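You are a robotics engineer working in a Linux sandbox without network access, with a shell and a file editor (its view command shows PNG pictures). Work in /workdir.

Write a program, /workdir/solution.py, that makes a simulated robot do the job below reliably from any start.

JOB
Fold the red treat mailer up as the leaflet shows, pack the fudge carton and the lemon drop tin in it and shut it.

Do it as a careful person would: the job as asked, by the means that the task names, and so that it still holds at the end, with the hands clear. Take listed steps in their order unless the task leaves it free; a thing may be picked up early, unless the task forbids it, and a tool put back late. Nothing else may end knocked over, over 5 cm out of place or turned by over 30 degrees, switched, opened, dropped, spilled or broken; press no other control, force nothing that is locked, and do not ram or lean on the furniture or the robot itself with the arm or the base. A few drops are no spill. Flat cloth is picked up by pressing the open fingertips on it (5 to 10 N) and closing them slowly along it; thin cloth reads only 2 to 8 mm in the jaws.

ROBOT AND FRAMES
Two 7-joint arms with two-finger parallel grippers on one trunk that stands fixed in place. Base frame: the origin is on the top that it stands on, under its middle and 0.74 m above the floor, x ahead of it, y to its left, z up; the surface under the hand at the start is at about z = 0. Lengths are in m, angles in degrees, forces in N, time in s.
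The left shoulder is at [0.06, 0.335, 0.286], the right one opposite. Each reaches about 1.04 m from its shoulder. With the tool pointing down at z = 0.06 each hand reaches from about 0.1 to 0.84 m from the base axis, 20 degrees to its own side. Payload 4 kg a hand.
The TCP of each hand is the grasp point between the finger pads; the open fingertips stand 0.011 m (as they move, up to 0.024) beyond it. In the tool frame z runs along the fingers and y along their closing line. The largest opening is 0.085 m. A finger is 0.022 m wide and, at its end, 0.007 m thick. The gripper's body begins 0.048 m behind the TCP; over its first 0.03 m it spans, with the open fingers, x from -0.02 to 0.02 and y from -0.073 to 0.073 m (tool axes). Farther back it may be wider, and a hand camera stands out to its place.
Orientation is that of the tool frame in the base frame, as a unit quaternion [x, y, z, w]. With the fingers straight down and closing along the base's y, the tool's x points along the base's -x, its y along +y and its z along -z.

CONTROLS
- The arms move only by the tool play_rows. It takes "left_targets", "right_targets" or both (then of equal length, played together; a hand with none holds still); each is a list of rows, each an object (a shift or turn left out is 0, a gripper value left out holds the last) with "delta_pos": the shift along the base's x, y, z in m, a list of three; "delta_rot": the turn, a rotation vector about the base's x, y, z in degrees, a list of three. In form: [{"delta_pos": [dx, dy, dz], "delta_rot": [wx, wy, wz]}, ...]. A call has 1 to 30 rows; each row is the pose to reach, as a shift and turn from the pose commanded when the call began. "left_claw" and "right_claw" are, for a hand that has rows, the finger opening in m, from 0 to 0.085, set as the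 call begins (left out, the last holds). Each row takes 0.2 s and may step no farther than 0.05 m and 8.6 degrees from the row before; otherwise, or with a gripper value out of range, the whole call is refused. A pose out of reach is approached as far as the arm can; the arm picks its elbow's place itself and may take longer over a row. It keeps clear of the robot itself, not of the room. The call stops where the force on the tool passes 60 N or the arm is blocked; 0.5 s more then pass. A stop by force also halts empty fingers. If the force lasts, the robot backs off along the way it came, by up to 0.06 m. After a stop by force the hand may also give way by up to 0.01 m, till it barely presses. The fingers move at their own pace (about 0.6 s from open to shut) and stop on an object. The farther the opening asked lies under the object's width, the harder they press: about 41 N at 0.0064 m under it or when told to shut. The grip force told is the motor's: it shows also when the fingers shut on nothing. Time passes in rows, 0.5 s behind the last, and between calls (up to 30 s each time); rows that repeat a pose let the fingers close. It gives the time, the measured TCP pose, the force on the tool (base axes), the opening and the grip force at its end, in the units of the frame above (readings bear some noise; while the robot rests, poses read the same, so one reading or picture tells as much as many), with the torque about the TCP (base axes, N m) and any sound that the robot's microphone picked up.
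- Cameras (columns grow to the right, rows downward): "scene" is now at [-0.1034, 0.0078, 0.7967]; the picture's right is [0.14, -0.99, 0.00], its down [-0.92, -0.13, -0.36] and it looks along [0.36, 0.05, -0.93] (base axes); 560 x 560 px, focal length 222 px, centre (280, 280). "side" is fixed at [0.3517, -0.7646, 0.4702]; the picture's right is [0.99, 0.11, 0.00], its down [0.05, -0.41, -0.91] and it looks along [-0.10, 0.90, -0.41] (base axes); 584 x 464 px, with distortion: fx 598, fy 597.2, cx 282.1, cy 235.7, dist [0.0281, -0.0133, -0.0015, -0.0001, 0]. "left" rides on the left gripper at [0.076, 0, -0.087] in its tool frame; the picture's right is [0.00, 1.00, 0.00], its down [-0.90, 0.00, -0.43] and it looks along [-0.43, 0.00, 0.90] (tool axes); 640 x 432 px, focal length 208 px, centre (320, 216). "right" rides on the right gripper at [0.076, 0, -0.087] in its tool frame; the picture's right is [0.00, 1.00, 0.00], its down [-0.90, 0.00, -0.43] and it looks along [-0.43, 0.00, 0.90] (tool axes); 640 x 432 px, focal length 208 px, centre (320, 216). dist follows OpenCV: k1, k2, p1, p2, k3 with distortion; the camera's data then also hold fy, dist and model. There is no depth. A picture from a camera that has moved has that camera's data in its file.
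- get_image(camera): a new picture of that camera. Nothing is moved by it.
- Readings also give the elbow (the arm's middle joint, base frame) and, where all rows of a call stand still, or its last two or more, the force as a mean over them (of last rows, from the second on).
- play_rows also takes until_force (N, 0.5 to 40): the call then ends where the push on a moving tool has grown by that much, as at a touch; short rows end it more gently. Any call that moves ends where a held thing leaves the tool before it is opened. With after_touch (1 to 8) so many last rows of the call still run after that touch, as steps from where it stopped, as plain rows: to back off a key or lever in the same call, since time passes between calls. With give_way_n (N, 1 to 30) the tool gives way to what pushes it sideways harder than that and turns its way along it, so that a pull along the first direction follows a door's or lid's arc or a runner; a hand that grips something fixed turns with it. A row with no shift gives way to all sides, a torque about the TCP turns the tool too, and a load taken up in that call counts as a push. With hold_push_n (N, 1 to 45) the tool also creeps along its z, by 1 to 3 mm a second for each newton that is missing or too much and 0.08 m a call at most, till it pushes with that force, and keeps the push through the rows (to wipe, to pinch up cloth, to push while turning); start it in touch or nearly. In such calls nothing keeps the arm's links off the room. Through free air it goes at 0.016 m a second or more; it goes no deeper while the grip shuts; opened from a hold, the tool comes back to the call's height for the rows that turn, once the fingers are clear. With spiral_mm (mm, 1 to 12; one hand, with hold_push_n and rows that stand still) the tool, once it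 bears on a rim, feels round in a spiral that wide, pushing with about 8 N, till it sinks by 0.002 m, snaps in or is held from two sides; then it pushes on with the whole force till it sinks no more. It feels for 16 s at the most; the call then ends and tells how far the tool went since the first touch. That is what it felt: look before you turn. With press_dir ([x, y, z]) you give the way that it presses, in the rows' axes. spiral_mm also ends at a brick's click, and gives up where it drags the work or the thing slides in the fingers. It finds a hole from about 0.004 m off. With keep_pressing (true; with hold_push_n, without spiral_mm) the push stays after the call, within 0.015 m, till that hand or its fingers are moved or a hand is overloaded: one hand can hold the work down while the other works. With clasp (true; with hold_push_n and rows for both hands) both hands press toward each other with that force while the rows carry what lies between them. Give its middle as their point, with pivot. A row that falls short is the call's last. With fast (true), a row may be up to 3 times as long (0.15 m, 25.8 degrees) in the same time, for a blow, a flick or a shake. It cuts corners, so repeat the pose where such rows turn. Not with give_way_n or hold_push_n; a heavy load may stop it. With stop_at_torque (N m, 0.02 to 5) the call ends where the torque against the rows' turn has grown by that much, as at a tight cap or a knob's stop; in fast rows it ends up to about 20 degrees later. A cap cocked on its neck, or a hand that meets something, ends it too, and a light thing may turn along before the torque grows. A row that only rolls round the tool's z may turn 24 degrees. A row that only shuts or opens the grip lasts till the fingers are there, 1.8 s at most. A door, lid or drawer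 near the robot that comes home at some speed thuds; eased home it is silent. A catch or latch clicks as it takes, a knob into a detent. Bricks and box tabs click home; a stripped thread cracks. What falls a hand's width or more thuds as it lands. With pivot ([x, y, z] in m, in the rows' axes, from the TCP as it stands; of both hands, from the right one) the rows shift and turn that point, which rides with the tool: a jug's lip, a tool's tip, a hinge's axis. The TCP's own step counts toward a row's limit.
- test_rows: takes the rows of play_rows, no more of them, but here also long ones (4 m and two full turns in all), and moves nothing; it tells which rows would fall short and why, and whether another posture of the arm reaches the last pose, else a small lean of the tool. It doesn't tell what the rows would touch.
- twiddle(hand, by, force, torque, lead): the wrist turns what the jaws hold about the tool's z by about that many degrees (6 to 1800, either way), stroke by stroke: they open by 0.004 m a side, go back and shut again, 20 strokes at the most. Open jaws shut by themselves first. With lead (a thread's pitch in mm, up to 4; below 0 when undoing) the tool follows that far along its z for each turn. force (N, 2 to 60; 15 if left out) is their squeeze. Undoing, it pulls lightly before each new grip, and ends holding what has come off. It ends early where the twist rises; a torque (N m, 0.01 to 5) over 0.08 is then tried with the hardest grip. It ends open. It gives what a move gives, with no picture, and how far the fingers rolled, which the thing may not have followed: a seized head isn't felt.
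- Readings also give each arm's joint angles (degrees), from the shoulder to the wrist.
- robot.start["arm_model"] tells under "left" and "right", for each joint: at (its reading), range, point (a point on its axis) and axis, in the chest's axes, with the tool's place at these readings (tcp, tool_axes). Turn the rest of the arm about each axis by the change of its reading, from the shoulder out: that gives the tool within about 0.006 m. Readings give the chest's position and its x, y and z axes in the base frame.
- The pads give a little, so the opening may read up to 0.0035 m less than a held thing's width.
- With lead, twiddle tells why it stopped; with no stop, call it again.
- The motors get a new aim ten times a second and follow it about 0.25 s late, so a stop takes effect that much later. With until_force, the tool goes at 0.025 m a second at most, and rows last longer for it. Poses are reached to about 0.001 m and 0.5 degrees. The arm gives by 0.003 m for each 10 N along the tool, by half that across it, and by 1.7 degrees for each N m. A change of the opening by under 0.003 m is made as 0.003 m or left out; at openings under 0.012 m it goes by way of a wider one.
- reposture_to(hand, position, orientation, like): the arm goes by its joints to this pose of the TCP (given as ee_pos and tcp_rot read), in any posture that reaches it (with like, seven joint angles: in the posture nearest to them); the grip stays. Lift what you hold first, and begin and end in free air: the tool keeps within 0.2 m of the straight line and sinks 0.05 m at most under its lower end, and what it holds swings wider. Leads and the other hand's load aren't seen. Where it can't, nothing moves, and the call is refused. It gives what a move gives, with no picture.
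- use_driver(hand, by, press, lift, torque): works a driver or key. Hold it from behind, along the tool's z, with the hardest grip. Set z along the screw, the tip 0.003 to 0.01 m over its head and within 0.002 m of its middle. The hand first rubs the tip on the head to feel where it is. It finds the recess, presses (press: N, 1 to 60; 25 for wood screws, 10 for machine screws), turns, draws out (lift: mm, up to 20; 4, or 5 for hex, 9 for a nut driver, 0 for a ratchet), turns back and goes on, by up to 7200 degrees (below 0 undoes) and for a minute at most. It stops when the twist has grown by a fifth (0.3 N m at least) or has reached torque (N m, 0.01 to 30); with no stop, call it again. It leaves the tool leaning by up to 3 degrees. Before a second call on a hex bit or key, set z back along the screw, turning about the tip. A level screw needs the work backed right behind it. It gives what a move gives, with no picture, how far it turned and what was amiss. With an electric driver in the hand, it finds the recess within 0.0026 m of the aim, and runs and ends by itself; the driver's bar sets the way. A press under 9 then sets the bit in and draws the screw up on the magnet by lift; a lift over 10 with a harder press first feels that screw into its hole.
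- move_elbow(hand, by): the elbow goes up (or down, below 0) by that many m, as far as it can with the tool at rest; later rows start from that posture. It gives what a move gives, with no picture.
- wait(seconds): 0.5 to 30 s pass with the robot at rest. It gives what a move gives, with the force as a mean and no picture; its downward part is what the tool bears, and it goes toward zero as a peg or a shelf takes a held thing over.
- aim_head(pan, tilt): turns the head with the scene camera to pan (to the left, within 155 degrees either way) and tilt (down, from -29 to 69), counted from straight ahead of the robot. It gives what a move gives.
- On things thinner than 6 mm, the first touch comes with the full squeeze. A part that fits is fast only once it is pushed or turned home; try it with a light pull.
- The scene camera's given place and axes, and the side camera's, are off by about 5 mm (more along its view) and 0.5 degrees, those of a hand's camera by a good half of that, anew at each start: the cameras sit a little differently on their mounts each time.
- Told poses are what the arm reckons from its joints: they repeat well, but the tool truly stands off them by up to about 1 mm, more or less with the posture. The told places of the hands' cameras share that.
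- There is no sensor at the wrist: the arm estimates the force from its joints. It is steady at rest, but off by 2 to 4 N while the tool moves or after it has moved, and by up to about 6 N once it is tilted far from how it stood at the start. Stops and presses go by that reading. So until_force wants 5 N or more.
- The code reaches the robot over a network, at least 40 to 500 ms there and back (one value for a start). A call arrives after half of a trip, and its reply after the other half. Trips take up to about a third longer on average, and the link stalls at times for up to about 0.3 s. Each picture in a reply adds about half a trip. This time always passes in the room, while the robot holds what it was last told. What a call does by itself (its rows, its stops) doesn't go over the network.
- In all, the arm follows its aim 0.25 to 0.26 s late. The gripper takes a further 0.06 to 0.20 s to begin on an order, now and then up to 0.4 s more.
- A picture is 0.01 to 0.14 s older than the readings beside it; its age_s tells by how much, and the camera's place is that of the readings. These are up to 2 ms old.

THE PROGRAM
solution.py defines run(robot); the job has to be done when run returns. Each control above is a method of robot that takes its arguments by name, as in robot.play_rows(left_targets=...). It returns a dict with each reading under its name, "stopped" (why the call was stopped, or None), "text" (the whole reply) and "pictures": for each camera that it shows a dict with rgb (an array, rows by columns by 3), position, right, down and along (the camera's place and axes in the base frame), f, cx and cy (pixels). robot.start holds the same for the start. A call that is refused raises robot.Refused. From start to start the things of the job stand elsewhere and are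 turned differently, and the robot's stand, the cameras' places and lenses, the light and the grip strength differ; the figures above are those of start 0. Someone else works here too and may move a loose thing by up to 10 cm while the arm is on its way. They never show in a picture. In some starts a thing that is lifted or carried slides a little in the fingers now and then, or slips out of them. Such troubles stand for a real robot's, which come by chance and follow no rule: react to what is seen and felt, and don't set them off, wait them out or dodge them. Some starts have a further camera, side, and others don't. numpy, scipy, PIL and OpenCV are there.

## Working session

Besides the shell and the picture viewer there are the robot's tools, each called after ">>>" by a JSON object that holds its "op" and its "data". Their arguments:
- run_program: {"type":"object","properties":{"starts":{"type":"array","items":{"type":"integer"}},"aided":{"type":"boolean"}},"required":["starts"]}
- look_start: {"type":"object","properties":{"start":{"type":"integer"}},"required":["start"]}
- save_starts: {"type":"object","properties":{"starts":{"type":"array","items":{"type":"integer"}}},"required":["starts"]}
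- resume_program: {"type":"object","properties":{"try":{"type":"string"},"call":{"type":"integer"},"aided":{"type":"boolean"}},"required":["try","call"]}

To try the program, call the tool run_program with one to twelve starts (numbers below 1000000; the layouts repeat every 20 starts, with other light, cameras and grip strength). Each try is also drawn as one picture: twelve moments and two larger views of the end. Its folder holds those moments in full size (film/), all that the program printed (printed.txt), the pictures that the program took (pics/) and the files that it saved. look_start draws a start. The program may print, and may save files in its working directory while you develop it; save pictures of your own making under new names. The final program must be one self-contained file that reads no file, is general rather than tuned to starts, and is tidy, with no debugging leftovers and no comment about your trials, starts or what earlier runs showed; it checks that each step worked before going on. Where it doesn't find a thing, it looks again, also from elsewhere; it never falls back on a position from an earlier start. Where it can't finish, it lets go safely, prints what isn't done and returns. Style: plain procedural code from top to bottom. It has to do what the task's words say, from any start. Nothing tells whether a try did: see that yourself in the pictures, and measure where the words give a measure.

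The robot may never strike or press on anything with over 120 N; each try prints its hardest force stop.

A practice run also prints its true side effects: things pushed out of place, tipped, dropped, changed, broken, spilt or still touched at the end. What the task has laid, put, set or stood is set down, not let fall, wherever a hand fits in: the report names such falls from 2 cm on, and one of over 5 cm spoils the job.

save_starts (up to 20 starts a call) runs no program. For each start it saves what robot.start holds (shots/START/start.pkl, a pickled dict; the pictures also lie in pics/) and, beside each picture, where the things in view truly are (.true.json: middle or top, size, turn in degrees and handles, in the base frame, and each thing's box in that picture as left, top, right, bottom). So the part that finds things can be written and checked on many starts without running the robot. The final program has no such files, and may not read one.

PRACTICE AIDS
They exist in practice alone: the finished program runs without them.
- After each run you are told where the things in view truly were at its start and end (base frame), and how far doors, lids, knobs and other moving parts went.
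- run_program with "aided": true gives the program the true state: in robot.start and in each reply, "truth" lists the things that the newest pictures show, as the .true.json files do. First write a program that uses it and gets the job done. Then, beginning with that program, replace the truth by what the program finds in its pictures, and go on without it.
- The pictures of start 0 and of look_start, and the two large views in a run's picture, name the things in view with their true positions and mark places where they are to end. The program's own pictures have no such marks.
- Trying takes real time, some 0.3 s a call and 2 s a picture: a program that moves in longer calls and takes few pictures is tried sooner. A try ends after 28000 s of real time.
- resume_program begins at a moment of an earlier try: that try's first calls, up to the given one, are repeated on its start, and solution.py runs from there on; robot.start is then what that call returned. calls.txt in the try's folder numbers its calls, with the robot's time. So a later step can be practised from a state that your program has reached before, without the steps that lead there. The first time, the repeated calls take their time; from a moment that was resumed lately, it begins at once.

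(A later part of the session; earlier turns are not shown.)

```bash
cd /workdir && cat dev/p4_place.py dev/p5_fold.py
```

```text
# ---------------------------------------------------------------- bringing the flat blank into place

WALLS_POSE = np.array([285.0, -105.0, 0.0])     # lid to the left: front and back wall face the two arms
SIDES_POSE = np.array([415.0, 0.0, 90.0])       # lid toward the robot: each arm faces one end
TURNING_SPOT = np.array([280.0, 0.0])           # the blank can make a full turn about here
ROBOT_FEET = np.array([[0.0, 0.0], [55.0, 0.0], [60.0, 330.0], [60.0, -330.0]])
# Pairs of inside corners of the blank's outline: a fingertip in each, and it cannot get away.
CAGES = [np.array(pair) for side in (1.0, -1.0) for pair in (
    [(137 * side, 53), (-137 * side, -53)], [(82 * side, 202), (-137 * side, -53)])]


def room_for(hand, poses):
    """Least margin to the robot's feet, the elbow's fold and the wrist's stops, up to the first pose without any."""
    margins = []
    for pose in poses:
        parts = pose[:3] + orientation(pose).apply([(0, 0, -60), (0, 55, -60), (0, -55, -60), (85, 0, -100),
                                                    (-25, 0, -100), (0, 0, -310)])
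        margin = min(np.linalg.norm(parts[:5, None, :2] - ROBOT_FEET, axis=2).min() - 72,
                     np.linalg.norm(parts[5] - SHOULDERS[hand]) - 258, 150 - abs(pose[3] - TURN_FROM[hand] - 180))
        if margin < 0:
            break
        margins.append(margin)
    return np.array(margins)


def blank_way(start):
    """Poses of the blank on its way: clear of the robot's feet, round, and on to where the walls are folded."""
    start = np.r_[start[:2], wrap(start[2])]
    turning = np.linspace(start[2], 0, int(abs(start[2]) / 6) + 2) if abs(start[2]) > 12 else []
    outline = np.vstack([panel[1] for panel in PANELS.values()])
    knots = [np.r_[TURNING_SPOT - (turned(outline, yaw).min(0) + turned(outline, yaw).max(0)) / 2, yaw] + state["shift"]
             for yaw in turning]
    knots = [start, *knots, WALLS_POSE + state["shift"]]
    if knots[1][0] > start[0] + 10:
        knots.insert(1, np.r_[knots[1][0], start[1:]])
    way = [start]
    for a, b in zip(knots, knots[1:]):
        count = int(max(np.linalg.norm(b[:2] - a[:2]) / 22, abs(b[2] - a[2]) / 6)) + 1
        way += [a + (b - a) * (i + 1) / count for i in range(count)]
    return way


def nook_pose(hand, grip, box, gap=0.0, z=0.0):
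    """Shut fingers leaning into an inside corner of the blank, 'gap' clear of both its edges."""
    corner, quarter, lean = grip
    out = np.sign(corner)
    nose = -np.round([out @ unit(quarter), out @ unit(quarter - 90)]) * (11, 7)
    pose = at(hand, (*(corner + out * (gap + 0.5)), z), quarter, -out * lean, nose=nose, frame=box)
    pose[3] = quarter + box[2]
    return pose


def best_cage(way):
    """The pair of corners, and the hands' turns in them, that takes the blank farthest along its way."""
    options = []
    for pair in CAGES + [pair[::-1] for pair in CAGES]:
        across = np.degrees(np.arctan2(*(pair[0] - pair[1])[::-1]))
        usable = way[:np.argmin([abs(wrap(box[2] + across - 90)) < 82 for box in way] + [False])]
        if len(usable) < 2:
            continue
        best = {}
        for hand, corner in zip(HANDS, pair):
            scores = []
            first = int(round((TURN_FROM[hand] - way[0][2]) / 90)) * 90
            for quarter in range(first, first + 361, 90):
                # Leaning far along the jaws' line, the fingers' backs would rest on the card.
                for lean, cost in (((9, 9), 0), ((20, 1), 100), ((1, 10), 100)):
                    grip = corner, quarter, lean[::-1] if quarter % 180 else lean
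                    margins = room_for(hand, (nook_pose(hand, grip, box) for box in usable))
                    scores.append((len(margins), np.minimum(margins, 60).sum() / max(len(margins), 1) - cost, grip))
            best[hand] = max(scores, key=lambda score: score[:2])
        options.append((min(best[hand][0] for hand in HANDS), sum(best[hand][1] for hand in HANDS),
                        {hand: best[hand][2] for hand in HANDS}))
    reach, _, grips = max(options, key=lambda option: option[:2], default=(0, 0, None))
    if reach < 2:
        raise GiveUp("the hands cannot get at the blank's corners")
    return way[:reach], grips


def shove_blank():
    """Cage the blank between two fingertips on the table and take it as far along its way as they can."""
    way, grips = best_cage(blank_way(state["box"]))

    def both(box, gap, z):
        return {hand: nook_pose(hand, grips[hand], box, gap, z) for hand in HANDS}
    fly({hand: over(hand, pose, 90) for hand, pose in both(way[0], 10, 15).items()}, jaws=dict.fromkeys(HANDS, 0))
    if locate() > 7:
        return
    note("cage", len(way), str({h: (*g[0].astype(int).tolist(), *g[1:]) for h, g in grips.items()}), way[-1])
    steps = [both(way[0], 10, z) for z in (7, 1, -1.2)] + [both(way[0], gap, -1.2) for gap in (6, 2, 1)]
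    steps += [both(box, 1, -1.2) for box in way[1:]] + [both(way[-1], gap, -1.2) for gap in (1, 0.5, 0.5, 4, 6)]
    steps += [both(way[-1], 6, z) for z in (10, 50)]
    together({hand: [step[hand] for step in steps] for hand in HANDS})
    state["box"] = way[-1]
    note("shoved", err())
    fly({hand: [pose] for hand, pose in both(way[-1], 6, 70).items()})


def place_blank():
    """Shove the blank until it lies where its walls can be folded."""
    for attempt in range(8):
        locate()
        off = state["box"] - WALLS_POSE - state["shift"]
        if np.hypot(*off[:2]) < 12 and abs(wrap(off[2])) < 4:
            state["box"][2] = wrap(state["box"][2])
            for hand in HANDS:
                set_elbow(hand, 275, lookout(hand))
            return
        shove_blank()
    raise GiveUp("the blank does not come to its place")


# ---------------------------------------------------------------- the front and back wall

def flap_pose(hand, hinge, out, corner, lean, turn):
    """Shut fingers behind a flap, their leading corner at (outward, up) from the flap's hinge."""
    nose = -11.0 if abs(wrap(turn - out)) < 90 else 11.0
    return at(hand, np.r_[hinge + corner[0] * unit(out), corner[1]], turn, lean * unit(out), nose=(nose, 0))


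def hold_pose(hand, spot, turn, lean, jaws=85.0):
    """Spread fingertips on the flat card, the hand leaning toward its camera side."""
    return at(hand, (*spot, CARD), turn, lean * unit(turn), jaws=jaws, nose=(11 * np.sign(lean), 0))


def behind_flap(hand, hinge, out, length, angle, overlap, lean, turn):
    """Pose in which the fingers bear a flap at this angle, reaching 'overlap' past its free edge."""
    edge = length * unit(angle) + CARD / 2 * unit(angle - 90) + (0, CARD / 2)
    return flap_pose(hand, hinge, out, edge - overlap * unit(max(angle, 90 - lean)), lean, turn)


def peel(hand, hinge, out, length, turn):
    """Lift a flat flap by friction: a steady push on its cut edge while the fingertips rise along its arc."""
    inward = np.r_[-unit(out + state["box"][2]), 0.0]

    def pose(outward, up, lean=0.0):
        return flap_pose(hand, hinge, out, (outward, up), lean, turn)

    def lift(push, level, lean):
        fly({hand: [raised(state["pose"][hand], 2), pose(length + 12, 26), pose(length + 10, 6)]}, 120.0)
        go(hand, [pose(length + 8, level)], 30.0)
        arc = [pose(length * unit(angle)[0] - 1, level + length * unit(angle)[1], lean * angle / 30)
               for angle in (0,) * 9 + (1, 3, 7, 12, 18, 24, 30)]
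        play({hand: arc}, {}, hold_push_n=push, press_dir=inward.tolist())
        state["pose"][hand] = measured(hand)
        note("lift", err(hand), (measured(hand) - arc[-1])[:3] @ inward)
        return -force(hand) @ inward > push / 2

    for push in (14, 16, 18):
        if lift(push, -0.3, 0):
            break
    # The crease now keeps the flap ajar: take its edge again, higher up on the fingers.
    lift(9, 0.5, 22)


def raise_flap(name, hand, hinge, out, length, to, pause):
    """Bend a flap up to an angle and hold it there for the crease to set; gives the angle at which it then stays."""
    if state["folds"].get(name, 0) < 20:
        peel(hand, hinge, out, length, out)
    else:
        fly({hand: [flap_pose(hand, hinge, out, (length + 12, 8), 20, out)]}, 120.0)
    way = [behind_flap(hand, hinge, out, length, angle, 11, 25, out) for angle in np.linspace(45, to, int(to / 10))]
    go(hand, way, 50.0, pause=pause)
    fly({hand: way[-2:3:-2] + [flap_pose(hand, hinge, out, (48, 66), 15, out)]}, 120.0)
    return measure_fold(name)


def fold_front_wall():
    hinge = np.array([50.0, -51.4])
    for attempt in range(4):
        fly({"left": over("left", raised(hold_pose("left", (25, 10), 90, 25), 20), 60),
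             "right": over("right", flap_pose("right", hinge, -90, (70, 20), 0, -90), 110)},
            jaws={"left": 85, "right": 0})
        moved = locate()
        if moved > 40:
            place_blank()
        elif moved < 8:
            press("left", hold_pose("left", (25, 10), 90, 25), 34)
            if raise_flap("front", "right", hinge, -90, 58, 151, 12.0) >= 75:
                state["folds"].update({"front": 87, "front ear+": -13, "front ear-": -13})
                return
    raise GiveUp("the front wall does not stay up")


def raise_tuck():
    """Bend the tuck flap up, so that it can serve as a handle."""
    hinge = np.array([45.0, 209.1])
    for attempt in range(3):
        fly({"left": [raised(state["pose"]["left"], 60), flap_pose("left", hinge, 90, (64, 70), 0, 90),
                      flap_pose("left", hinge, 90, (64, 20), 0, 90)]}, jaws={"left": 0})
        fly({"right": over("right", raised(hold_pose("right", (20, 165), -90, 30), 20), 110)}, jaws={"right": 85})
        locate()
        press("right", hold_pose("right", (20, 165), -90, 30), 34)
        if raise_flap("tuck", "left", hinge, 90, 52, 105, 0.4) >= 40:
            return
    raise GiveUp("the tuck flap does not come up")


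def drawing_pose(angle):
    """The left hand on the tuck flap, with back wall and lid in line at this angle to the table."""
    crease = np.array([51.4, CARD / 2]) + np.interp(angle, [0, 30], [157.7, 157.0]) * unit(angle)
    tilt = np.interp(angle, [0, 45, 96], [90, 92, 98])
    y, z = crease + 18.5 * unit(tilt)
    return at("left", (-30, y, z), 0, (0, 90 - tilt))


def draw_back_wall():
    """By the tuck flap, draw lid and back wall upright and let them back: the crease then keeps them ajar."""
    hold = hold_pose("right", (36, 5), -90, 30)
    fly({"right": over("right", raised(hold, 150), 160)})
    set_elbow("right", 300)
    fly({"right": [raised(hold, 20)]})
    press("right", hold, 34)
    fly({"left": [at("left", (-30, 222, 66), 0, jaws=0), at("left", (-30, 222, 20), 0)]}, jaws={"left": 85})
    go("left", [at("left", (-30, 209.1, 20), 0)], 40.0, jaws=0, pause=0.8)
    note("gripped", opening("left"))
    if not holds_card("left"):
        raise GiveUp("the tuck flap is not in the fingers")
    go("left", [drawing_pose(angle) for angle in np.linspace(0, 96, 15)], 110.0, pause=2.0)
    note("drawn", err())
    go("left", [drawing_pose(angle) for angle in np.linspace(90, 46, 7)], 120.0)
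    note("eased", err())

    # Left to itself the blank would now tip over, so the right hand takes up its next hold first.
    hold = hold_pose("right", (192, 0), 0, 0, jaws=70)
    fly({"right": over("right", raised(hold, 12), 110)}, jaws={"right": 70})
    press("right", hold, 44)
    go("left", [drawing_pose(36)], 80.0)
    set_jaws("left", 85)
    fly({"left": [raised(state["pose"]["left"], 60), at("left", (65, 250, 200), 90, (0, 20))]})
    state["folds"].update(back=35, tuck=30)
    locate("back")


def fold_back_wall():
    """Push the wall on from behind, far past upright, so that it springs back to nearly upright."""
    raise_tuck()
    draw_back_wall()
    hinge = np.array([76.0, 51.4])
    for attempt in range(3):
        fly({"left": [flap_pose("left", hinge, 90, (190, 90), 40, 90), flap_pose("left", hinge, 90, (125, 30), 54, 90)]},
            jaws={"left": 0})
        way = [behind_flap("left", hinge, 90, 58, angle, 11, np.interp(angle, [80, 137], [54, 35]), 90)
               for angle in np.linspace(45, 144, 12)]
        go("left", way, 70.0, pause=10.0)
        note("swung", err())
        fly({"left": way[-3:3:-2] + [flap_pose("left", hinge, 90, (95, 70), 45, 90)]}, 120.0)
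        state["folds"].update(back=80)
        if measure_fold("back") >= 60:
            return
        locate("back")
    raise GiveUp("the back wall does not stay up")


# ---------------------------------------------------------------- holding and sliding the box

# Grips on the lid: the fingertips' way out from its middle and up from its crease, the hand's outward lean,
# and how far the jaws open.
CORNER = (72.0, 68.0, 36.0, 70.0)
TOP = (55.0, 80.0, 25.0, 85.0)


def outside(side, y, z, lean, x=175.0):
    """That end's hand beside its end of the box."""
    return at(hand_at(side), (x * side, y, z), 90 - 90 * side, (lean * side, 0))


def wall_grip(side, y=-51.4, z=30.0):
    return outside(side, y, z, 15, 55.0)


def hold_front_wall(side):
    hand = hand_at(side)
    for attempt in range(3):
        fly({hand: over(hand, wall_grip(side, -57, 70), 125)}, jaws={hand: 45})
        go(hand, [wall_grip(side, -54)], 100.0)
        go(hand, [wall_grip(side)], 30.0, jaws=0, pause=0.6)
        note("wall gripped", opening(hand))
        if holds_card(hand):
            return
        let_front_wall_go(side)
        locate()
    raise GiveUp("the front wall does not come into the fingers")


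def let_front_wall_go(side):
    set_jaws(hand_at(side), 30)
    fly({hand_at(side): [wall_grip(side, z=85), wall_grip(side, -60, 125)]})


def lid_grip(side, grip, wall, lid, back=0.0, down=0.0):
    """That end's hand on the lid, with back wall and lid standing at these angles to the table."""
    hand, (x, y, yaw), (out, up, lean, _) = hand_at(side), state["box"], grip
    tip = np.r_[side * (out + back * unit(lean)[1]),
                (51.4, CARD / 2 - down) + 58 * unit(wall) + (up + back * unit(lean)[0]) * unit(lid)]
    upright = at(hand, tip, 90 - 90 * side, (lean * side, 0))
    rot = Rotation.from_rotvec(np.r_[unit(yaw), 0.0] * (lid - 90), degrees=True) * orientation(upright)
    tip = np.r_[turned(tip[:2] + (0, max(wall - lid, 0) / 12), yaw) + (x, y), tip[2]]
    return pose_from(tip - rot.apply([0, 0, tip_length(CARD)]), rot, upright[3])


def hold_lid(side, wall, lid, grip=CORNER):
    """Take the lid, meeting it halfway if it sags, and hold it at these angles."""
    hand = hand_at(side)
    for attempt in range(3):
        pose, folds = lid_grip(side, grip, wall, lid), state["folds"]
        sag = (lid_grip(side, grip, folds["back"], folds["back"] + folds.get("lid", 0)) - pose) * (0.5, 0.5, 0, 0, 0, 0)
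        fly({hand: [outside(side, 10, 180, 30, 165), lid_grip(side, grip, wall, lid, 75) + sag]}, jaws={hand: grip[3]})
        go(hand, [pose + sag, pose], 100.0)
        set_jaws(hand, 0, 0.6)
        state["grips"][side] = grip, wall, lid, 0.0, 0.0
        note("lid gripped", opening(hand), err(hand))
        if holds_card(hand) and opening(hand) < 5:
            folds.update(back=wall, lid=lid - wall)
            return
        let_lid_go(side)
        locate("back", "lid")
    raise GiveUp("the lid does not come into the fingers")


def move_lid(side, wall, lid, down=0.0):
    """Bring back wall and held lid to these angles; going down with them presses the box onto the table."""
    hand, before = hand_at(side), state["grips"][side]
    state["grips"][side] = after = before[0], wall, lid, 0.0, down
    go(hand, [state["pose"][hand] + lid_grip(side, *after) - lid_grip(side, *before)], 45.0)
    state["folds"].update(back=wall, lid=lid - wall)
    note("lid moved", err(hand))


def let_lid_go(side):
    hand, (grip, wall, lid, _, down) = hand_at(side), state["grips"][side]
    set_jaws(hand, 40 if grip == CORNER else 85)
    away = [outside(side, 10, 180, 25, 180)] if grip == CORNER else []
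    fly({hand: [lid_grip(side, grip, wall, lid, 75)] + away})


def slide_box(side, *goals):
    """That end's hand slides the box along to another pose by what it holds of it."""
    hand, way = hand_at(side), []
    grip, knots = state["pose"][hand], [state["box"], *(goal + state["shift"] for goal in goals)]
    for start, goal in zip(knots, knots[1:]):
        for box in np.linspace(start, goal, int(abs(goal[2] - start[2]) / 8) + 2)[1:]:
            spin = box[2] - knots[0][2]
            way.append(np.r_[box[:2] + turned(grip[:2] - knots[0][:2], spin), grip[2], grip[3] + spin,
                             turned(grip[4:], spin)])
    go(hand, way, 120.0)
    state["box"] = knots[-1]
    locate()


def turn_box():
    """Bring the box round, its lid toward the robot, so that each arm faces one end of it."""
    fly({"right": [raised(state["pose"]["right"], 200)], "left": [raised(state["pose"]["left"], 90)]})
    set_elbow("right", 250, np.array([300.0, -300.0 + state["shift"][1], 260.0, -45.0, 0.0, 0.0]))
    fly({"left": over("left", wall_grip(1, -60, 250), 265)})
    set_elbow("left", 130)
    locate("back")
    hold_front_wall(1)
    slide_box(1, np.array([310.0, -20.0, 70.0]), SIDES_POSE + (0, 30, 0))
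    set_elbow("right", 190)


# ---------------------------------------------------------------- the ears

def ear_pose(side, name, angle, clear=0.0):
    """Shut fingers on the outer face of an ear that is folded by this angle."""
    if name == "front":
        end, hinge, reach, z, lean = -1, 51.4, 36.0, 29.0, (14, 3)
    else:
        # Low down and far out at first, or the unheld back wall would give way instead of its ear.
        end, hinge, reach = 1, 55.0, np.interp(angle, [20, 100, 150], [44, 32, 30])
        z, lean = np.interp(angle, [20, 70], [14, 19]), (46, np.interp(angle, [30, 90], [0, -15]))
    normal = unit(angle - 90)
    x, y = (90.0, -hinge) + reach * unit(angle) + (np.abs(normal) @ (11, 7) + CARD / 2 + clear) * normal
    return at(hand_at(side), (x * side, -y * end, z), 90 - 90 * side, (lean[0] * side, lean[1]))


def fold_ears(side):
    """Sweep each ear at that end round, well past square, so that it springs back to about square."""
    hand, mark, todo = hand_at(side), MARKS[side], ["back", "front"]
    approaches = {"back": (outside(side, 82, 29, 38), ear_pose(side, "back", 0, 18)),
                  "front": (outside(side, -86, 25, 14), ear_pose(side, "front", 0, 26))}
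    fly({hand: over(hand, outside(side, -20, 70, 25), 110)}, jaws={hand: 0})
    for attempt in range(3):
        for name in todo:
            fly({hand: approaches[name]})
            go(hand, [ear_pose(side, name, angle) for angle in np.linspace(0, 160, 14)], 70.0, pause=3.0)
            note("ear", err(hand))
            fly({hand: [ear_pose(side, name, 130), ear_pose(side, name, 105), ear_pose(side, name, 80, 8),
                        outside(side, 0, 25, 20)]}, 150.0)
            state["folds"][name + " ear" + mark] = 85
        fly({hand: [outside(side, -10, 110, 15)]})
        views = look("scene", *HANDS)
        todo = [name for name in todo if measure_fold(name + " ear" + mark, views, (-10, 5, 85)) < 85]
        if not todo:
            return
        locate()
    raise GiveUp("an ear does not stay folded in")


def fold_all_ears():
    fold_ears(-1)
    hold_front_wall(-1)
    let_front_wall_go(1)
    set_elbow("left", 140, outside(1, -60, 170, 15, 170))
    slide_box(-1, SIDES_POSE + (0, -30, 0))
    fold_ears(1)


# ---------------------------------------------------------------- the side walls

def side_pose(side, x, z, lean, aside, jaws=0.0, y=-4.0):
    """Fingers astride a side wall, the gripping face of the outer fingertip at x, z; 'aside' clears the lid."""
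    return at(hand_at(side), (x * side, y, z), -90, (lean * side, -aside), jaws=jaws, nose=(0, -side * jaws / 2))


def tilted(pose, side, angle):
    """A holding pose after the box has been tipped up about the bottom edge of that end."""
    yaw = state["box"][2]
    edge = np.r_[state["box"][:2] + 94.0 * side * unit(yaw), 0.0]
    swing = Rotation.from_rotvec(np.r_[unit(yaw + 90), 0.0] * angle * side, degrees=True)
    return pose_from(edge + swing.apply(pose[:3] - edge), swing * orientation(pose), pose[3])


def curl_side(side):
    """Tip the box to get the fingers under that side's flap, carry the flap up and bend it in over the ears."""
    hand, holder, mark = hand_at(side), hand_at(-side), MARKS[side]

    def way(*knots):
        return [side_pose(side, *knot) for knot in knots]
    for attempt in range(3):
        move_lid(-side, 77, 84, 3)
        grip = state["pose"][holder]
        fly({hand: over(hand, side_pose(side, 236, 13, 27, 0), 50)}, jaws={hand: 0})
        go(holder, [tilted(grip, -side, angle) for angle in (3, 6, 9)], 40.0)
        go(hand, way((208, 12, 33, 0)), 60.0)
        go(holder, [tilted(grip, -side, angle) for angle in (6, 3, 1.5, 0.5, 0)], 40.0)
        go(hand, way((197, 37, 33, 0), (184, 57, 32, 0), (160, 80, 32, 3), (125, 94, 32, 10), (90, 96, 28, 16),
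                     (62, 89, 20, 20)), 80.0)
        move_lid(-side, 87, 92, 3)
        go(hand, way((48, 72, 8, 22), (45, 54, 0, 22), (48, 42, 0, 22), (54, 31, 0, 22), (60, 26, 0, 22)), 80.0, pause=4.0)
        note("curled", err(hand))
        fly({hand: way((47, 45, 0, 22), (50, 75, 8, 22), (75, 100, 18, 18), (130, 118, 18, 10))}, 110.0)
        state["folds"].update({"top" + mark: 56, "inner" + mark: 30})
        if measure_fold("outer" + mark) >= 35:
            return
        state["folds"].update({"top" + mark: 0, "inner" + mark: 0})
        fly({hand: way((236, 110, 27, 0))})
        locate()
    raise GiveUp("a side flap does not come up")


def roll_side(side):
    """Roll the inner wall over the ears and pinch it to the outer wall; gives how thick the whole wall then is."""
    hand = hand_at(side)
    fly({hand: [side_pose(side, 165, 80, 42, 4, 85), side_pose(side, 155, 32, 48, 4, 85)]}, jaws={hand: 85})
    go(hand, [side_pose(side, x, z, 48, 4, 85) for x, z in ((124, 21), (114, 28), (105, 32), (95, 34))], 70.0)
    for jaws in (77, 69, 61, 54, 48, 42, 36, 30):
        lean, aside = np.interp(jaws, [12, 42, 50], [0, 38, 48]), np.interp(jaws, [12, 50], [22, 4])
        go(hand, [side_pose(side, 95.5, 34, lean, aside, jaws)], 60.0, jaws=jaws)
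    note("half", opening(hand), err(hand))

    # The tab has to ride over the floor, which takes a pinch low down.
    go(hand, [side_pose(side, 95.5, 28, 9, 20, 30), side_pose(side, 95.5, 20, 0, 22, 30)], 40.0)
    for jaws in (24, 18, 12):
        go(hand, [side_pose(side, 95.5, 20, 0, 22, jaws)], 60.0, jaws=jaws)
    for attempt in range(4):
        set_jaws(hand, 0)
        if opening(hand) < 10.5:
            break
        set_jaws(hand, opening(hand) + 5)
    go(hand, [side_pose(side, 94, 12, 0, 22, 9)], 20.0)
    thickness = opening(hand)
    note("down", thickness, err(hand), state["clicks"])
    go(hand, [side_pose(side, 94.5, 17, 0, 22, 9)], 30.0, jaws=20)
    fly({hand: [side_pose(side, 90, 76, 0, 22)]}, 100.0)
    return thickness


def close_side(side):
    """Roll that side's wall and press it home from above, until its tab clicks into the floor."""
    hand, mark, clicks = hand_at(side), MARKS[side], state["clicks"]
    for attempt in range(3):
        if 8 < roll_side(side) < 10.5:
            set_jaws(hand, 0, 0.2)
            press(hand, side_pose(side, 89, 66, 0, 22), 28)
            note("pressed", err(hand), state["clicks"])
        fly({hand: [side_pose(side, 89, 80, 0, 22)]})
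        state["folds"].update({"outer" + mark: 90, "top" + mark: 94, "inner" + mark: 86})
        if state["clicks"] > clicks:
            return
        fly({hand: [side_pose(side, 150, 118, 18, 10)]})
        locate()
    raise GiveUp("the tab of a side wall does not click home")


def hold_side(side):
    """Pinch a finished side wall."""
    hand = hand_at(side)
    fly({hand: [side_pose(side, 90, 80, 0, 22, y=-14), side_pose(side, 90, 30, 0, 22)]}, 120.0, jaws={hand: 28})
    set_jaws(hand, 0)
    if not holds_card(hand):
        raise GiveUp("the side wall does not come into the fingers")


def fold_sides():
    """The hands take turns: one holds the box while the other works on its own end."""
    locate("back", "lid")
    hold_lid(1, 77, 82)
    let_front_wall_go(-1)
    slide_box(1, SIDES_POSE + (0, 30, 0))
    curl_side(-1)
    hold_lid(-1, 87, 92)
    move_lid(1, 87, 92)
    let_lid_go(1)
    slide_box(-1, SIDES_POSE + (0, -30, 0))
    curl_side(1)
    close_side(1)
    hold_side(1)
    move_lid(-1, 89, 90)
    let_lid_go(-1)
    slide_box(1, SIDES_POSE + (0, 30, 0))
    close_side(-1)
    set_jaws("left", 26, 0.2)
    fly({hand_at(end): [raised(state["pose"][hand_at(end)], 55), side_pose(end, 150, 130, 15, 15)] for end in (1, -1)})
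    state["folds"].update(back=89.5, lid=0)
    locate("lid")
```

```bash
cd /workdir && cat dev/p6_shut.py dev/p7_run.py dev/dbg.py mk.sh rs.py
```

```text
# ---------------------------------------------------------------- packing

def put_in(side, name, x):
    """That end's hand fetches an item and sets it down in the box, while the other bends the lid out of its way."""
    hand = hand_at(side)
    move_lid(-side, 89.5, 64, 1)
    pitch = pick(hand, name)
    way = [at(hand, (along, 1, z), 90 - 90 * side, (pitch * side, 0), jaws=WIDTHS[name])
           for along, z in ((175 * side, 40), (160 * side, 108), (x, 108), (x, 30), (x, 8 + pitch / 5))]
    set_down(hand, name, [raised(state["pose"][hand], 30)] + way[:-1], way[-1])


def item_in_box(side, name):
    """From above, an item's place in the box's frame, or None if it is not inside."""
    hand = hand_at(side)
    fly({hand: over(hand, at(hand, (15 * side, -30, 160), -90), 184)})
    move_lid(-side, 89.5, 90)
    locate()
    view, = look(hand)
    seen = item_near({**view, "place": view["place"] - (0, 0, CARD)}, name, state["box"])
    if seen is None:
        return None
    place = np.r_[turned((seen - state["box"])[:2], -state["box"][2]), seen[2] - state["box"][2]]
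    note("in box", name, place)
    return place if (np.abs(place[:2]) < (84, 48)).all() else None


def drag_item(side, place, goal):
    """Shift an item on the box's floor by pressing the fingertips on its top."""
    hand = hand_at(side)

    def on_top(spot, z):
        return at(hand, (*spot, z), -90, (0, -22), nose=(11, 0))
    move_lid(-side, 89.5, 90, 3)
    fly({hand: [on_top(place[:2], 120), on_top(place[:2], 40)]}, jaws={hand: 0})
    press(hand, on_top(place[:2], CARD + 18), 8)
    end = state["pose"][hand] + on_top(goal, 0) - on_top(place[:2], 0)
    go(hand, [end], 15.0, pause=0.4)
    fly({hand: [raised(end, 8), raised(end, 100)]})


def pack(side, name, near, far):
    """Bring an item to lie between two marks along the box, clear of the flaps to come; gives where it begins."""
    x, place = side * (near + far) / 2, None
    for attempt in range(8):
        if place is None:
            put_in(side, name, x)
        else:
            drag_item(side, place, (x, 0))
        place = item_in_box(side, name)
        if place is None:
            find_items([name], [hand_at(side)])
            continue
        along, across = ((place[:2] + turned(ITEMS[name][0], place[2])) * (side, 1)).T
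        if along.min() > near and along.max() < far and across.min() > -43:
            return along.min()
    raise GiveUp("the %s does not come to lie flat in the box" % name)


def pack_items(side):
    hand = hand_at(side)
    hold_lid(-side, 89.5, 90)
    fly({hand: [outside(side, -20, 100, 0, 170)]})
    slide_box(-side, SIDES_POSE + (0, 50 * side, 25 * side))
    carton_begins = pack(side, "carton", -24.5, 79.5)
    pack(side, "tin", -79.5, carton_begins + 1)
    fly({hand: over(hand, outside(side, -20, 100, 10, 170), 150)})


# ---------------------------------------------------------------- the lid's wings

LID_HINGE = np.array([51.4, 59.6])


def wing_pose(side, angle, clear=0.0):
    """Shut fingers on the outer face of a lid wing that is folded by this angle."""
    lean = (np.interp(angle, [30, 110], [35, 50]) * side, np.interp(angle, [0, 110], [0, -22]))
    along, normal = np.r_[unit(-angle) * (side, 1), 0], np.r_[unit(90 - angle) * (side, 1), 0]
    facing = orientation([0, 0, 0, 90 - 90 * side, *lean]).inv().apply(normal)
    thick = max(np.abs(facing[:2]) @ (11, 7), np.abs(facing[:2]) @ (10, 12) + 6.5 * facing[2])
    spot = np.interp(angle, [40, 100, 150], [36, 27, 32]) * along + (thick + CARD / 2 + clear) * normal
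    return at(hand_at(side), spot + (82.0 * side, 51.4, 103), 90 - 90 * side, lean)


def fold_wing(side):
    """Sweep the wing round, well past square, so that it springs back to square; the other hand holds the lid."""
    hand, name = hand_at(side), "wing" + MARKS[side]
    for attempt in range(3):
        move_lid(-side, 89.5, 90, 4)
        fly({hand: [outside(side, 30, 106, 30, 165), outside(side, 78, 106, 30, 165), wing_pose(side, 0, 16)]},
            jaws={hand: 0})
        go(hand, [wing_pose(side, angle) for angle in np.linspace(0, 164, 14)], 70.0, pause=3.0)
        note("wing", err(hand))
        fly({hand: [wing_pose(side, 130), wing_pose(side, 105), wing_pose(side, 80, 8), outside(side, 20, 106, 30, 165)]},
            150.0)
        move_lid(-side, 89.5, 90)
        if measure_fold(name, angles=(0, 30, 90)) == 90:
            return
        locate()
    raise GiveUp("a wing of the lid does not stay folded in")


def straighten_tuck(side):
    """Push the tuck flap upright, out of the way of a grip on the lid from above."""
    hand = hand_at(side)
    way = [at(hand, (15 * side, *(LID_HINGE + (-9, 99.7) + 36 * unit(angle))), 90 - 90 * side, (20 * side, -35))
           for angle in (180, 150, 120, 100, 82)]
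    fly({hand: [outside(side, -35, 165, 25, 150), way[0]]})
    go(hand, way, 60.0, pause=1.0)
    fly({hand: way[2::-2]})
    state["folds"]["tuck"] = 25
    note("straight")


def fold_wings(side):
    slide_box(-side, SIDES_POSE + (0, -20 * side, 0))
    fold_wing(side)
    straighten_tuck(side)
    hold_lid(side, 89.5, 90, TOP)
    let_lid_go(-side)
    slide_box(side, SIDES_POSE + (0, 20 * side, 0))
    fold_wing(-side)


# ---------------------------------------------------------------- shutting

def tuck_pose(hand, lid, fold, reach):
    """Shut fingers on the tuck flap, 'reach' from its crease; the lid stands at 90 and is shut at 180."""
    spot = LID_HINGE + 99.7 * unit(lid) + CARD / 2 * unit(lid + fold - 90) + reach * unit(lid + fold)
    return at(hand, (0, *spot), -90, (0, -np.interp(fold, [30, 100], [28, 42])), nose=(-11, 0))


def hinge_pose(side, lean, away=0.0):
    """Shut fingers against the back wall; as the hand rocks forward, its knuckle takes the lid down."""
    y = np.interp(lean, [0, 30], [52.5, 54.0]) + away + 21 * np.tan(np.radians(max(-lean, 0)))
    tip = np.array([y, 40.0]) - 6.5 * unit(90 - lean)
    return at(hand_at(side), (0, *tip), 90 - 90 * side, (0, lean), nose=(0, 11.8 * side))


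def lower_lid(side):
    """That end's hand backs the box and lowers the lid while the other guides the tuck flap in and presses it home."""
    back, front = hand_at(side), hand_at(-side)

    def before(y, z, lean=42):
        return at(front, (0, y, z), -90, (0, -lean), nose=(-11, 0))
    fly({back: [at(back, (50 * side, 150, 215), 90 - 90 * side, (10 * side, 25)), raised(hinge_pose(side, 38, 45), 50),
                hinge_pose(side, 38, 12)],
         front: [before(-130, 200, 20), before(-95, 80), before(-66, 44)]}, jaws={back: 0, front: 0})
    together({back: [hinge_pose(side, 38, away) for away in (8, 4, 0)], front: [before(y, 44) for y in (-62, -58, -54)]})
    note("backed", err())
    go(back, [hinge_pose(side, lean) for lean in (28, 18, 8, 0, -6, -13)], 50.0)
    note("lowered", err())

    # The tuck flap is bent under until its edge hangs inside the front wall, and then goes down with the lid.
    way = [tuck_pose(front, 142, fold, 40) for fold in (10, 30, 50, 65, 80, 95, 108, 120)]
    fly({front: [before(-100, 60), before(-115, 150, 30), raised(way[0], 15)]})
    go(front, way, 50.0)
    note("guided", err())
    steps = (-17, 146, 120, 37), (-21, 150, 119, 33), (-25, 154, 117, 27), (-28, 157, 114, 23), (-28, 157, 114, 23)
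    together({back: [hinge_pose(side, step[0]) for step in steps], front: [tuck_pose(front, *step[1:]) for step in steps]})
    note("entered", err())

    fly({front: [before(-62, 80), before(-66, 112), before(-40, 114)]}, 120.0)
    go(front, [before(-36, 98)], 40.0)
    together({front: in_rows(state["pose"][front], [before(-37, 88, 30), at(front, (0, -47, 72), -90)], 100.0, 10),
              back: [hinge_pose(side, lean) for lean in np.linspace(-26, 20, 10)]})
    if press(front, at(front, (0, -47, 60.5), -90), 12):
        go(front, [state["pose"][front]], pause=6.0)
    note("home", err())
    fly({front: [at(front, (0, -47, 110), -90), at(front, (0, -140, 190), -90), lookout(front)],
         back: [hinge_pose(side, 20, 20), at(back, (0, 150, 170), 90 - 90 * side, (0, 10)), lookout(back)]})


def shut_lid(side):
    """Turn the box so that one arm is behind it and one before it, and shut it."""
    fly({hand_at(-side): [outside(-side, 0, 235, 0, 160)]})
    slide_box(side, np.array([395.0, 15 * side, 90 - 90 * side]))
    move_lid(side, 89.5, 97)
    let_lid_go(side)
    state["folds"].update(lid=0, tuck=20)
    for attempt in range(4):
        locate("lid", "tuck")
        lower_lid(side)
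        state["folds"].update(tuck=90)
        if measure_fold("lid", angles=range(0, 95, 5)) >= 80:
            return
        state["folds"].update(lid=35, tuck=60)
    raise GiveUp("the lid does not stay shut")


# ---------------------------------------------------------------- the job

def let_go():
    """Set down an item that is still held, open the fingers a little and draw both hands back."""
    state["pose"] = {hand: measured(hand) for hand in HANDS}
    for hand in sorted(HANDS, key=holds_card):
        try:
            if opening(hand) > 30 and state["reading"][hand + "_grasp_force"] > 5:
                carry(hand, [raised(state["pose"][hand], 10 - state["pose"][hand][2])], 25.0, until_force=7)
            set_jaws(hand, min(opening(hand) + 12, 85))
            back = state["pose"][hand] + np.r_[orientation(state["pose"][hand]).apply([0, 0, -70]), 0, 0, 0]
            go(hand, [back, raised(back, max(250 - back[2], 0))], 80.0)
        except (GiveUp, state["robot"].Refused) as trouble:
            print("The %s hand could not be drawn back: %s" % (hand, trouble))


def run(robot):
    state.update(robot=robot, reading=robot.start, arms=robot.start["arm_model"], pose={}, clicks=0, shift=np.zeros(3),
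                 folds={}, items={}, grips={}, mounts={camera: np.zeros(6) for camera in ("scene", *HANDS)})
    state["pose"] = {hand: measured(hand) for hand in HANDS}
    note_begin(robot)
    to_do = ["folding the mailer up", "packing the carton and the tin", "shutting the lid"]
    try:
        view = survey()
        find_items(WIDTHS)
        side, state["shift"] = choose_side(view)
        note("side", side, state["shift"], bare_share(view, -1) * 100, bare_share(view, 1) * 100)
        park_items(side)
        place_blank()
        fold_front_wall()
        fold_back_wall()
        turn_box()
        fold_all_ears()
        fold_sides()
        del to_do[0]
        pack_items(side)
        del to_do[0]
        fold_wings(side)
        shut_lid(side)
        print("The mailer is folded, packed and shut.")
    except (GiveUp, robot.Refused) as trouble:
        note("GIVEUP", str(trouble))
        let_go()
        print("Stopped because %s. Not done: %s." % (trouble, ", ".join(to_do)))
# ---- development only
import json
SHORT = {"front wall": "fw", "back wall": "bw", "lid": "lid", "tuck flap": "tf"}
def short(truth):
    seen = {}
    for t in truth or []:
        n = t["name"].replace("red treat mailer ", "")
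        seen[SHORT.get(n, "".join(w[0] for w in n.split()) if "now" in t and " " in n else n)] = t
    return seen
MOCK = lambda: "touch" in vars(state["robot"])
def true_now(cams=("side",)):
    seen = {}
    for c in cams: seen.update(short(state["robot"].get_image(camera=c).get("truth")))
    return seen
def say(s):
    if MOCK(): print(s)
    else:
        with open("notes.txt", "a") as f: f.write(s + "\n")
def describe(T):
    s = ""; m = T.get("red treat mailer")
    if m and "box" in state:
        d = turned(1000 * np.array(m["centre"][:2]) - state["box"][:2], -state["box"][2])
        s += " | off %.1f %.1f %.1f tilt %d" % (*d, wrap(m["yaw"] - state["box"][2]), m["tilt"])
        for n in ("fudge carton", "lemon drop tin"):
            if n in T:
                d = turned(1000 * (np.array(T[n]["centre"][:2]) - m["centre"][:2]), -m["yaw"])
                if np.abs(d).max() < 110: s += " %s(%.0f %.0f z%.0f a%.0f)" % (n[0], *d, 1000 * T[n]["centre"][2], wrap(2 * (T[n]["yaw"] - m["yaw"])) / 2)
    return s + " " + " ".join("%s=%.0f" % (n, t["now"]) for n, t in sorted(T.items()) if abs(t.get("now", 0)) > 1.5 and re.search(ONLY[0], n))
def note(what, *vals, T=None):
    r = state["reading"]
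    s = " ".join(str(np.round(v, 1)) if not isinstance(v, (str, bool, np.bool_)) else str(v) for v in vals)
    if T is None and (MOCK() or what in LOOK): T = true_now(LOOK.get(what, ("side",)))
    if T: s += describe(T)
    if MOCK():
        s += " || " + " ".join("%s~%s:%.0f" % (a.replace("left_", "L").replace("right_", "R"), b, f) for (a, b), f in state["robot"].touch.items() if f > .5 and not ("pad" in a and b in ("floor", "table", "fw", "tf", "bw", "lid"))); state["robot"].touch.clear()
        if ELB[0]: s += " E " + " ".join("%s%d..%d q6>%d" % (h[0], *e) for h, e in state["robot"].elb.items() if e[0] < 999); state["robot"].elb = dict.fromkeys(HANDS, (999, -999, 999))
    elif ELB[0]:
        s += " | e %d %d" % (100 * r["left_elbow"][1], 100 * r["right_elbow"][1])
    say("%4.0f #%d %s %s" % (r["time_s"], CALLS[0], what, s))
def watch(tag):
    TAG[0] = tag; T = true_now(("scene", "left", "right")); TAG[0] = ""
    note("@" + tag, T=T); return T
LONG = {'fw': 'front', 'bw': 'back', 'lid': 'lid', 'tf': 'tuck'}
for _a, _m in (('r', '+'), ('l', '-')): LONG.update({_a + 'fe': 'front ear' + _m, _a + 'be': 'back ear' + _m, _a + 'lw': 'wing' + _m, _a + 'ow': 'outer' + _m, _a + 'wt': 'top' + _m, _a + 'iw': 'inner' + _m})
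BRIEF = {v: k for k, v in LONG.items()}
def recent():
    T = {}
    for t in RECENT[-3:]: T.update(short(t))
    return T
def note_located(pose, bent, loose, shares):
    old, state["box"] = state["box"], pose
    note("LOC", (100 * shares).astype(int), "moved", np.r_[turned((pose - old)[:2], -old[2]), wrap(pose[2] - old[2])], *("%s~%d" % (BRIEF[n], bent[n]) for n in loose), T=recent())
    state["box"] = old
def note_fold(name, scores):
    note("FOLD", "%s~%d" % (BRIEF[name], state["folds"][name]), (scores - scores.min()).astype(int) if len(scores) < 5 else "", T=recent())
def true_box(cams=("scene",)):
    m = true_now(cams)["red treat mailer"]
    state["box"] = np.array([1000 * m["centre"][0], 1000 * m["centre"][1], m["yaw"]])
def item_error(name, place):
    t = recent().get({"carton": "fudge carton", "tin": "lemon drop tin", "ring": "lemon drop tin"}[name])
    return np.r_[place[:2] - 1000 * np.array(t["centre"][:2]), wrap(2 * (place[2] - t["yaw"])) / 2 * (name == "carton")] if t else "?"
def note_begin(robot):
    state["robot"] = robot if "touch" in vars(robot) else trace(robot)
def begin(robot):
    state.update(robot=robot, reading=robot.start, pose={}, clicks=0, shift=np.zeros(3), folds={}, items={}, grips={}, mounts={c: np.zeros(6) for c in ("scene",) + HANDS}, arms=robot.start.get("arm_model") or ARMS)
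    note_begin(robot)
    for h in HANDS: state["pose"][h] = measured(h)
    if "touch" in vars(robot):
        for h in HANDS: state["pose"][h][3] = -180 if h == "left" else 180
        def true_item(name):
            t = true_now()[{"carton": "fudge carton", "tin": "lemon drop tin"}[name]]
            return np.array([1000 * t["centre"][0], 1000 * t["centre"][1], t["yaw"]])
        def m_find(names, hands=HANDS):
            fly({hand: over(hand, lookout(hand), 250) for hand in hands}); state["items"].update({n: true_item(n) for n in names})
        def m_locate(*loose):
            T = true_now(); m = T["red treat mailer"]; old = state["box"]
            state["box"] = np.array([1000 * m["centre"][0], 1000 * m["centre"][1], old[2] + wrap(m["yaw"] - old[2])])
            state["folds"].update({n: T[BRIEF[n]]["now"] for n in loose})
            note("LOC", state["box"] - old); return np.hypot(*(state["box"] - old)[:2]) + 2 * abs(state["box"][2] - old[2])
        def m_fold(name, views=None, angles=range(0, 100, 5)):
            a = true_now()[BRIEF[name]]["now"]; state["folds"][name] = min(angles, key=lambda x: abs(x - a)); note("FOLD", name, a); return state["folds"][name]
        globals().update(find_items=m_find, item_near=lambda v, n, a: true_item(n), locate=m_locate, measure_fold=m_fold, look=lambda *c: [{"place": np.zeros(3)} for _ in c])
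LOOK = {k: ('scene',) for k in ('GIVEUP', 'lowered', 'straight', 'guided', 'entered', 'home')}; ONLY = ['.']; ELB = [0]; TAG = [""]; RECENT = []; CALLS = [0]
def err(*hands):
    return " ".join("%s d%s z%.1f F%s" % (h[0].upper(), np.round((measured(h) - state["pose"][h])[:3], 1), measured(h)[2], np.round(force(h)).astype(int)) for h in hands or HANDS)
def trace(robot):
    def wrapped(n):
        def call(**k):
            r = getattr(robot, n)(**k); CALLS[0] += 1
            if n == "get_image":
                RECENT.append(r.get("truth"))
                with open("looks.jsonl", "a") as f: f.write(json.dumps(dict(n=CALLS[0], tag=TAG[0], items={k: list(v) for k, v in state["items"].items()}, camera=k["camera"], truth=r.get("truth"), box=list(state.get("box", [])), folds=state["folds"], mounts={c: list(m) for c, m in state["mounts"].items()}), default=float) + "\n")
            elif r["stopped"] or "sound" in r["text"].lower(): say("     > #%d %s %s" % (CALLS[0], (r["stopped"] or "")[:80], " ".join(l[:70] for l in r["text"].split("\n") if "sound" in l.lower())))
            if n == "play_rows" and not r["stopped"]:
                for h in HANDS:
                    d = np.linalg.norm(1000 * np.array(r[h + "_ee_pos"]) - state["pose"][h][:3])
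                    if d > 3 + np.linalg.norm(r[h + "_force"]) / 1.8 and "hold_push_n" not in k: say("     > #%d SHORT %s %.0f %s" % (CALLS[0], h, d, " ".join(l[:260] for l in r["text"].split("\n") if not re.match("(left|right|time|chest|head|pict)", l))))
            return r
        return call
    class Proxy:
        def __getattr__(s, n): return wrapped(n) if n not in ("Refused", "start") else getattr(robot, n)
    return Proxy()
ARMS = {'left': {'at': [1.15, 17.63, -34.16, 82.27, 9.88, 83.07, 144.77], 'range': [[-175.0, 175.0], [-126.0, 126.0], [-175.0, 175.0], [2.0, 145.0], [-175.0, 175.0], [-117.0, 117.0], [-175.0, 175.0]], 'point': [[0.06, 0.33, -0.1283], [0.0601, 0.3354, 0.0], [0.1239, 0.3405, 0.2005], [0.1841, 0.334, 0.4021], [0.3496, 0.2094, 0.3782], [0.4354, 0.1486, 0.3654], [0.4354, 0.1484, 0.198]], 'axis': [[0.0, 0.0, -1.0], [0.02, 0.9998, 0.0], [0.3028, -0.0061, 0.9531], [0.5516, 0.8166, -0.17], [0.8109, -0.5727, -0.1202], [0.577, 0.8168, 0.0003], [0.0006, 0.0, -1.0]], 'slides': [False, False, False, False, False, False, False], 'tcp': [0.4355, 0.1484, 0.0559], 'tool_axes': [[-1.0, 0.0001, -0.0006], [0.0001, 1.0, 0.0], [0.0006, 0.0, -1.0]]}, 'right': {'at': [-17.6, 15.78, -50.48, 88.52, 12.21, 81.33, 146.36], 'range': [[-175.0, 175.0], [-126.0, 126.0], [-175.0, 175.0], [2.0, 145.0], [-175.0, 175.0], [-117.0, 117.0], [-175.0, 175.0]], 'point': [[0.06, -0.33, -0.1283], [0.0584, -0.3351, 0.0], [0.111, -0.3585, 0.2025], [0.1622, -0.3705, 0.4063], [0.3306, -0.251, 0.3767], [0.4177, -0.1928, 0.3611], [0.4179, -0.1923, 0.1936]], 'axis': [[0.0, 0.0, 1.0], [0.3023, 0.9532, 0.0], [-0.2592, 0.0822, -0.9623], [-0.5152, 0.831, 0.2098], [-0.8233, -0.5479, 0.1481], [-0.5539, 0.8326, 0.0007], [-0.0019, -0.0021, 1.0]], 'slides': [False, False, False, False, False, False,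 False], 'tcp': [0.4182, -0.192, 0.0516], 'tool_axes': [[-1.0, 0.0, -0.0019], [0.0, 1.0, 0.0021], [0.0019, 0.0021, -1.0]]}}
def recall(mounts=None, **k):
    state.update(k)
    if mounts: state["mounts"] = {c: np.array(m) for c, m in mounts.items()}
#!/bin/bash
# usage: mk.sh            -> solution.py (dev build, whole job)
#        mk.sh 'body'     -> solution.py with that body as run()
cd /workdir; (cat dev/p[0-9]_*.py dev/dbg.py; [ -n "$1" ] && python3 - "$1" <<'P'
import sys,textwrap
print("\ndef run(robot):\n    begin(robot)\n    try:\n"+textwrap.indent(sys.argv[1],' '*8)+"\n    except GiveUp as e:\n        LOOK['GIVEUP']=('side','scene'); note('GIVEUP', str(e)); print('GIVEUP', e)")
P
) > solution.py; python3 -m py_compile solution.py
#!/usr/bin/env python3
# rs.py run call -> python line that restores box/folds/items/mounts as of the last look before that call
import json,sys,numpy as np
L=[json.loads(l) for l in open('runs/%s/looks.jsonl'%sys.argv[1])];n=int(sys.argv[2])
l=([l for l in L if l['n']>n] or L[-1:])[0] if len(sys.argv)>3 else [l for l in L if l['n']<=n][-1]
r=lambda v:np.round(v,2).tolist()
print("recall(%r, box=np.array(%r), folds=%r, items={%s})"%({c:r(m) for c,m in l['mounts'].items()},r(l['box']),{k:r(v) for k,v in l['folds'].items()},", ".join("%r: np.array(%r)"%(k,r(v)) for k,v in l['items'].items())))
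```

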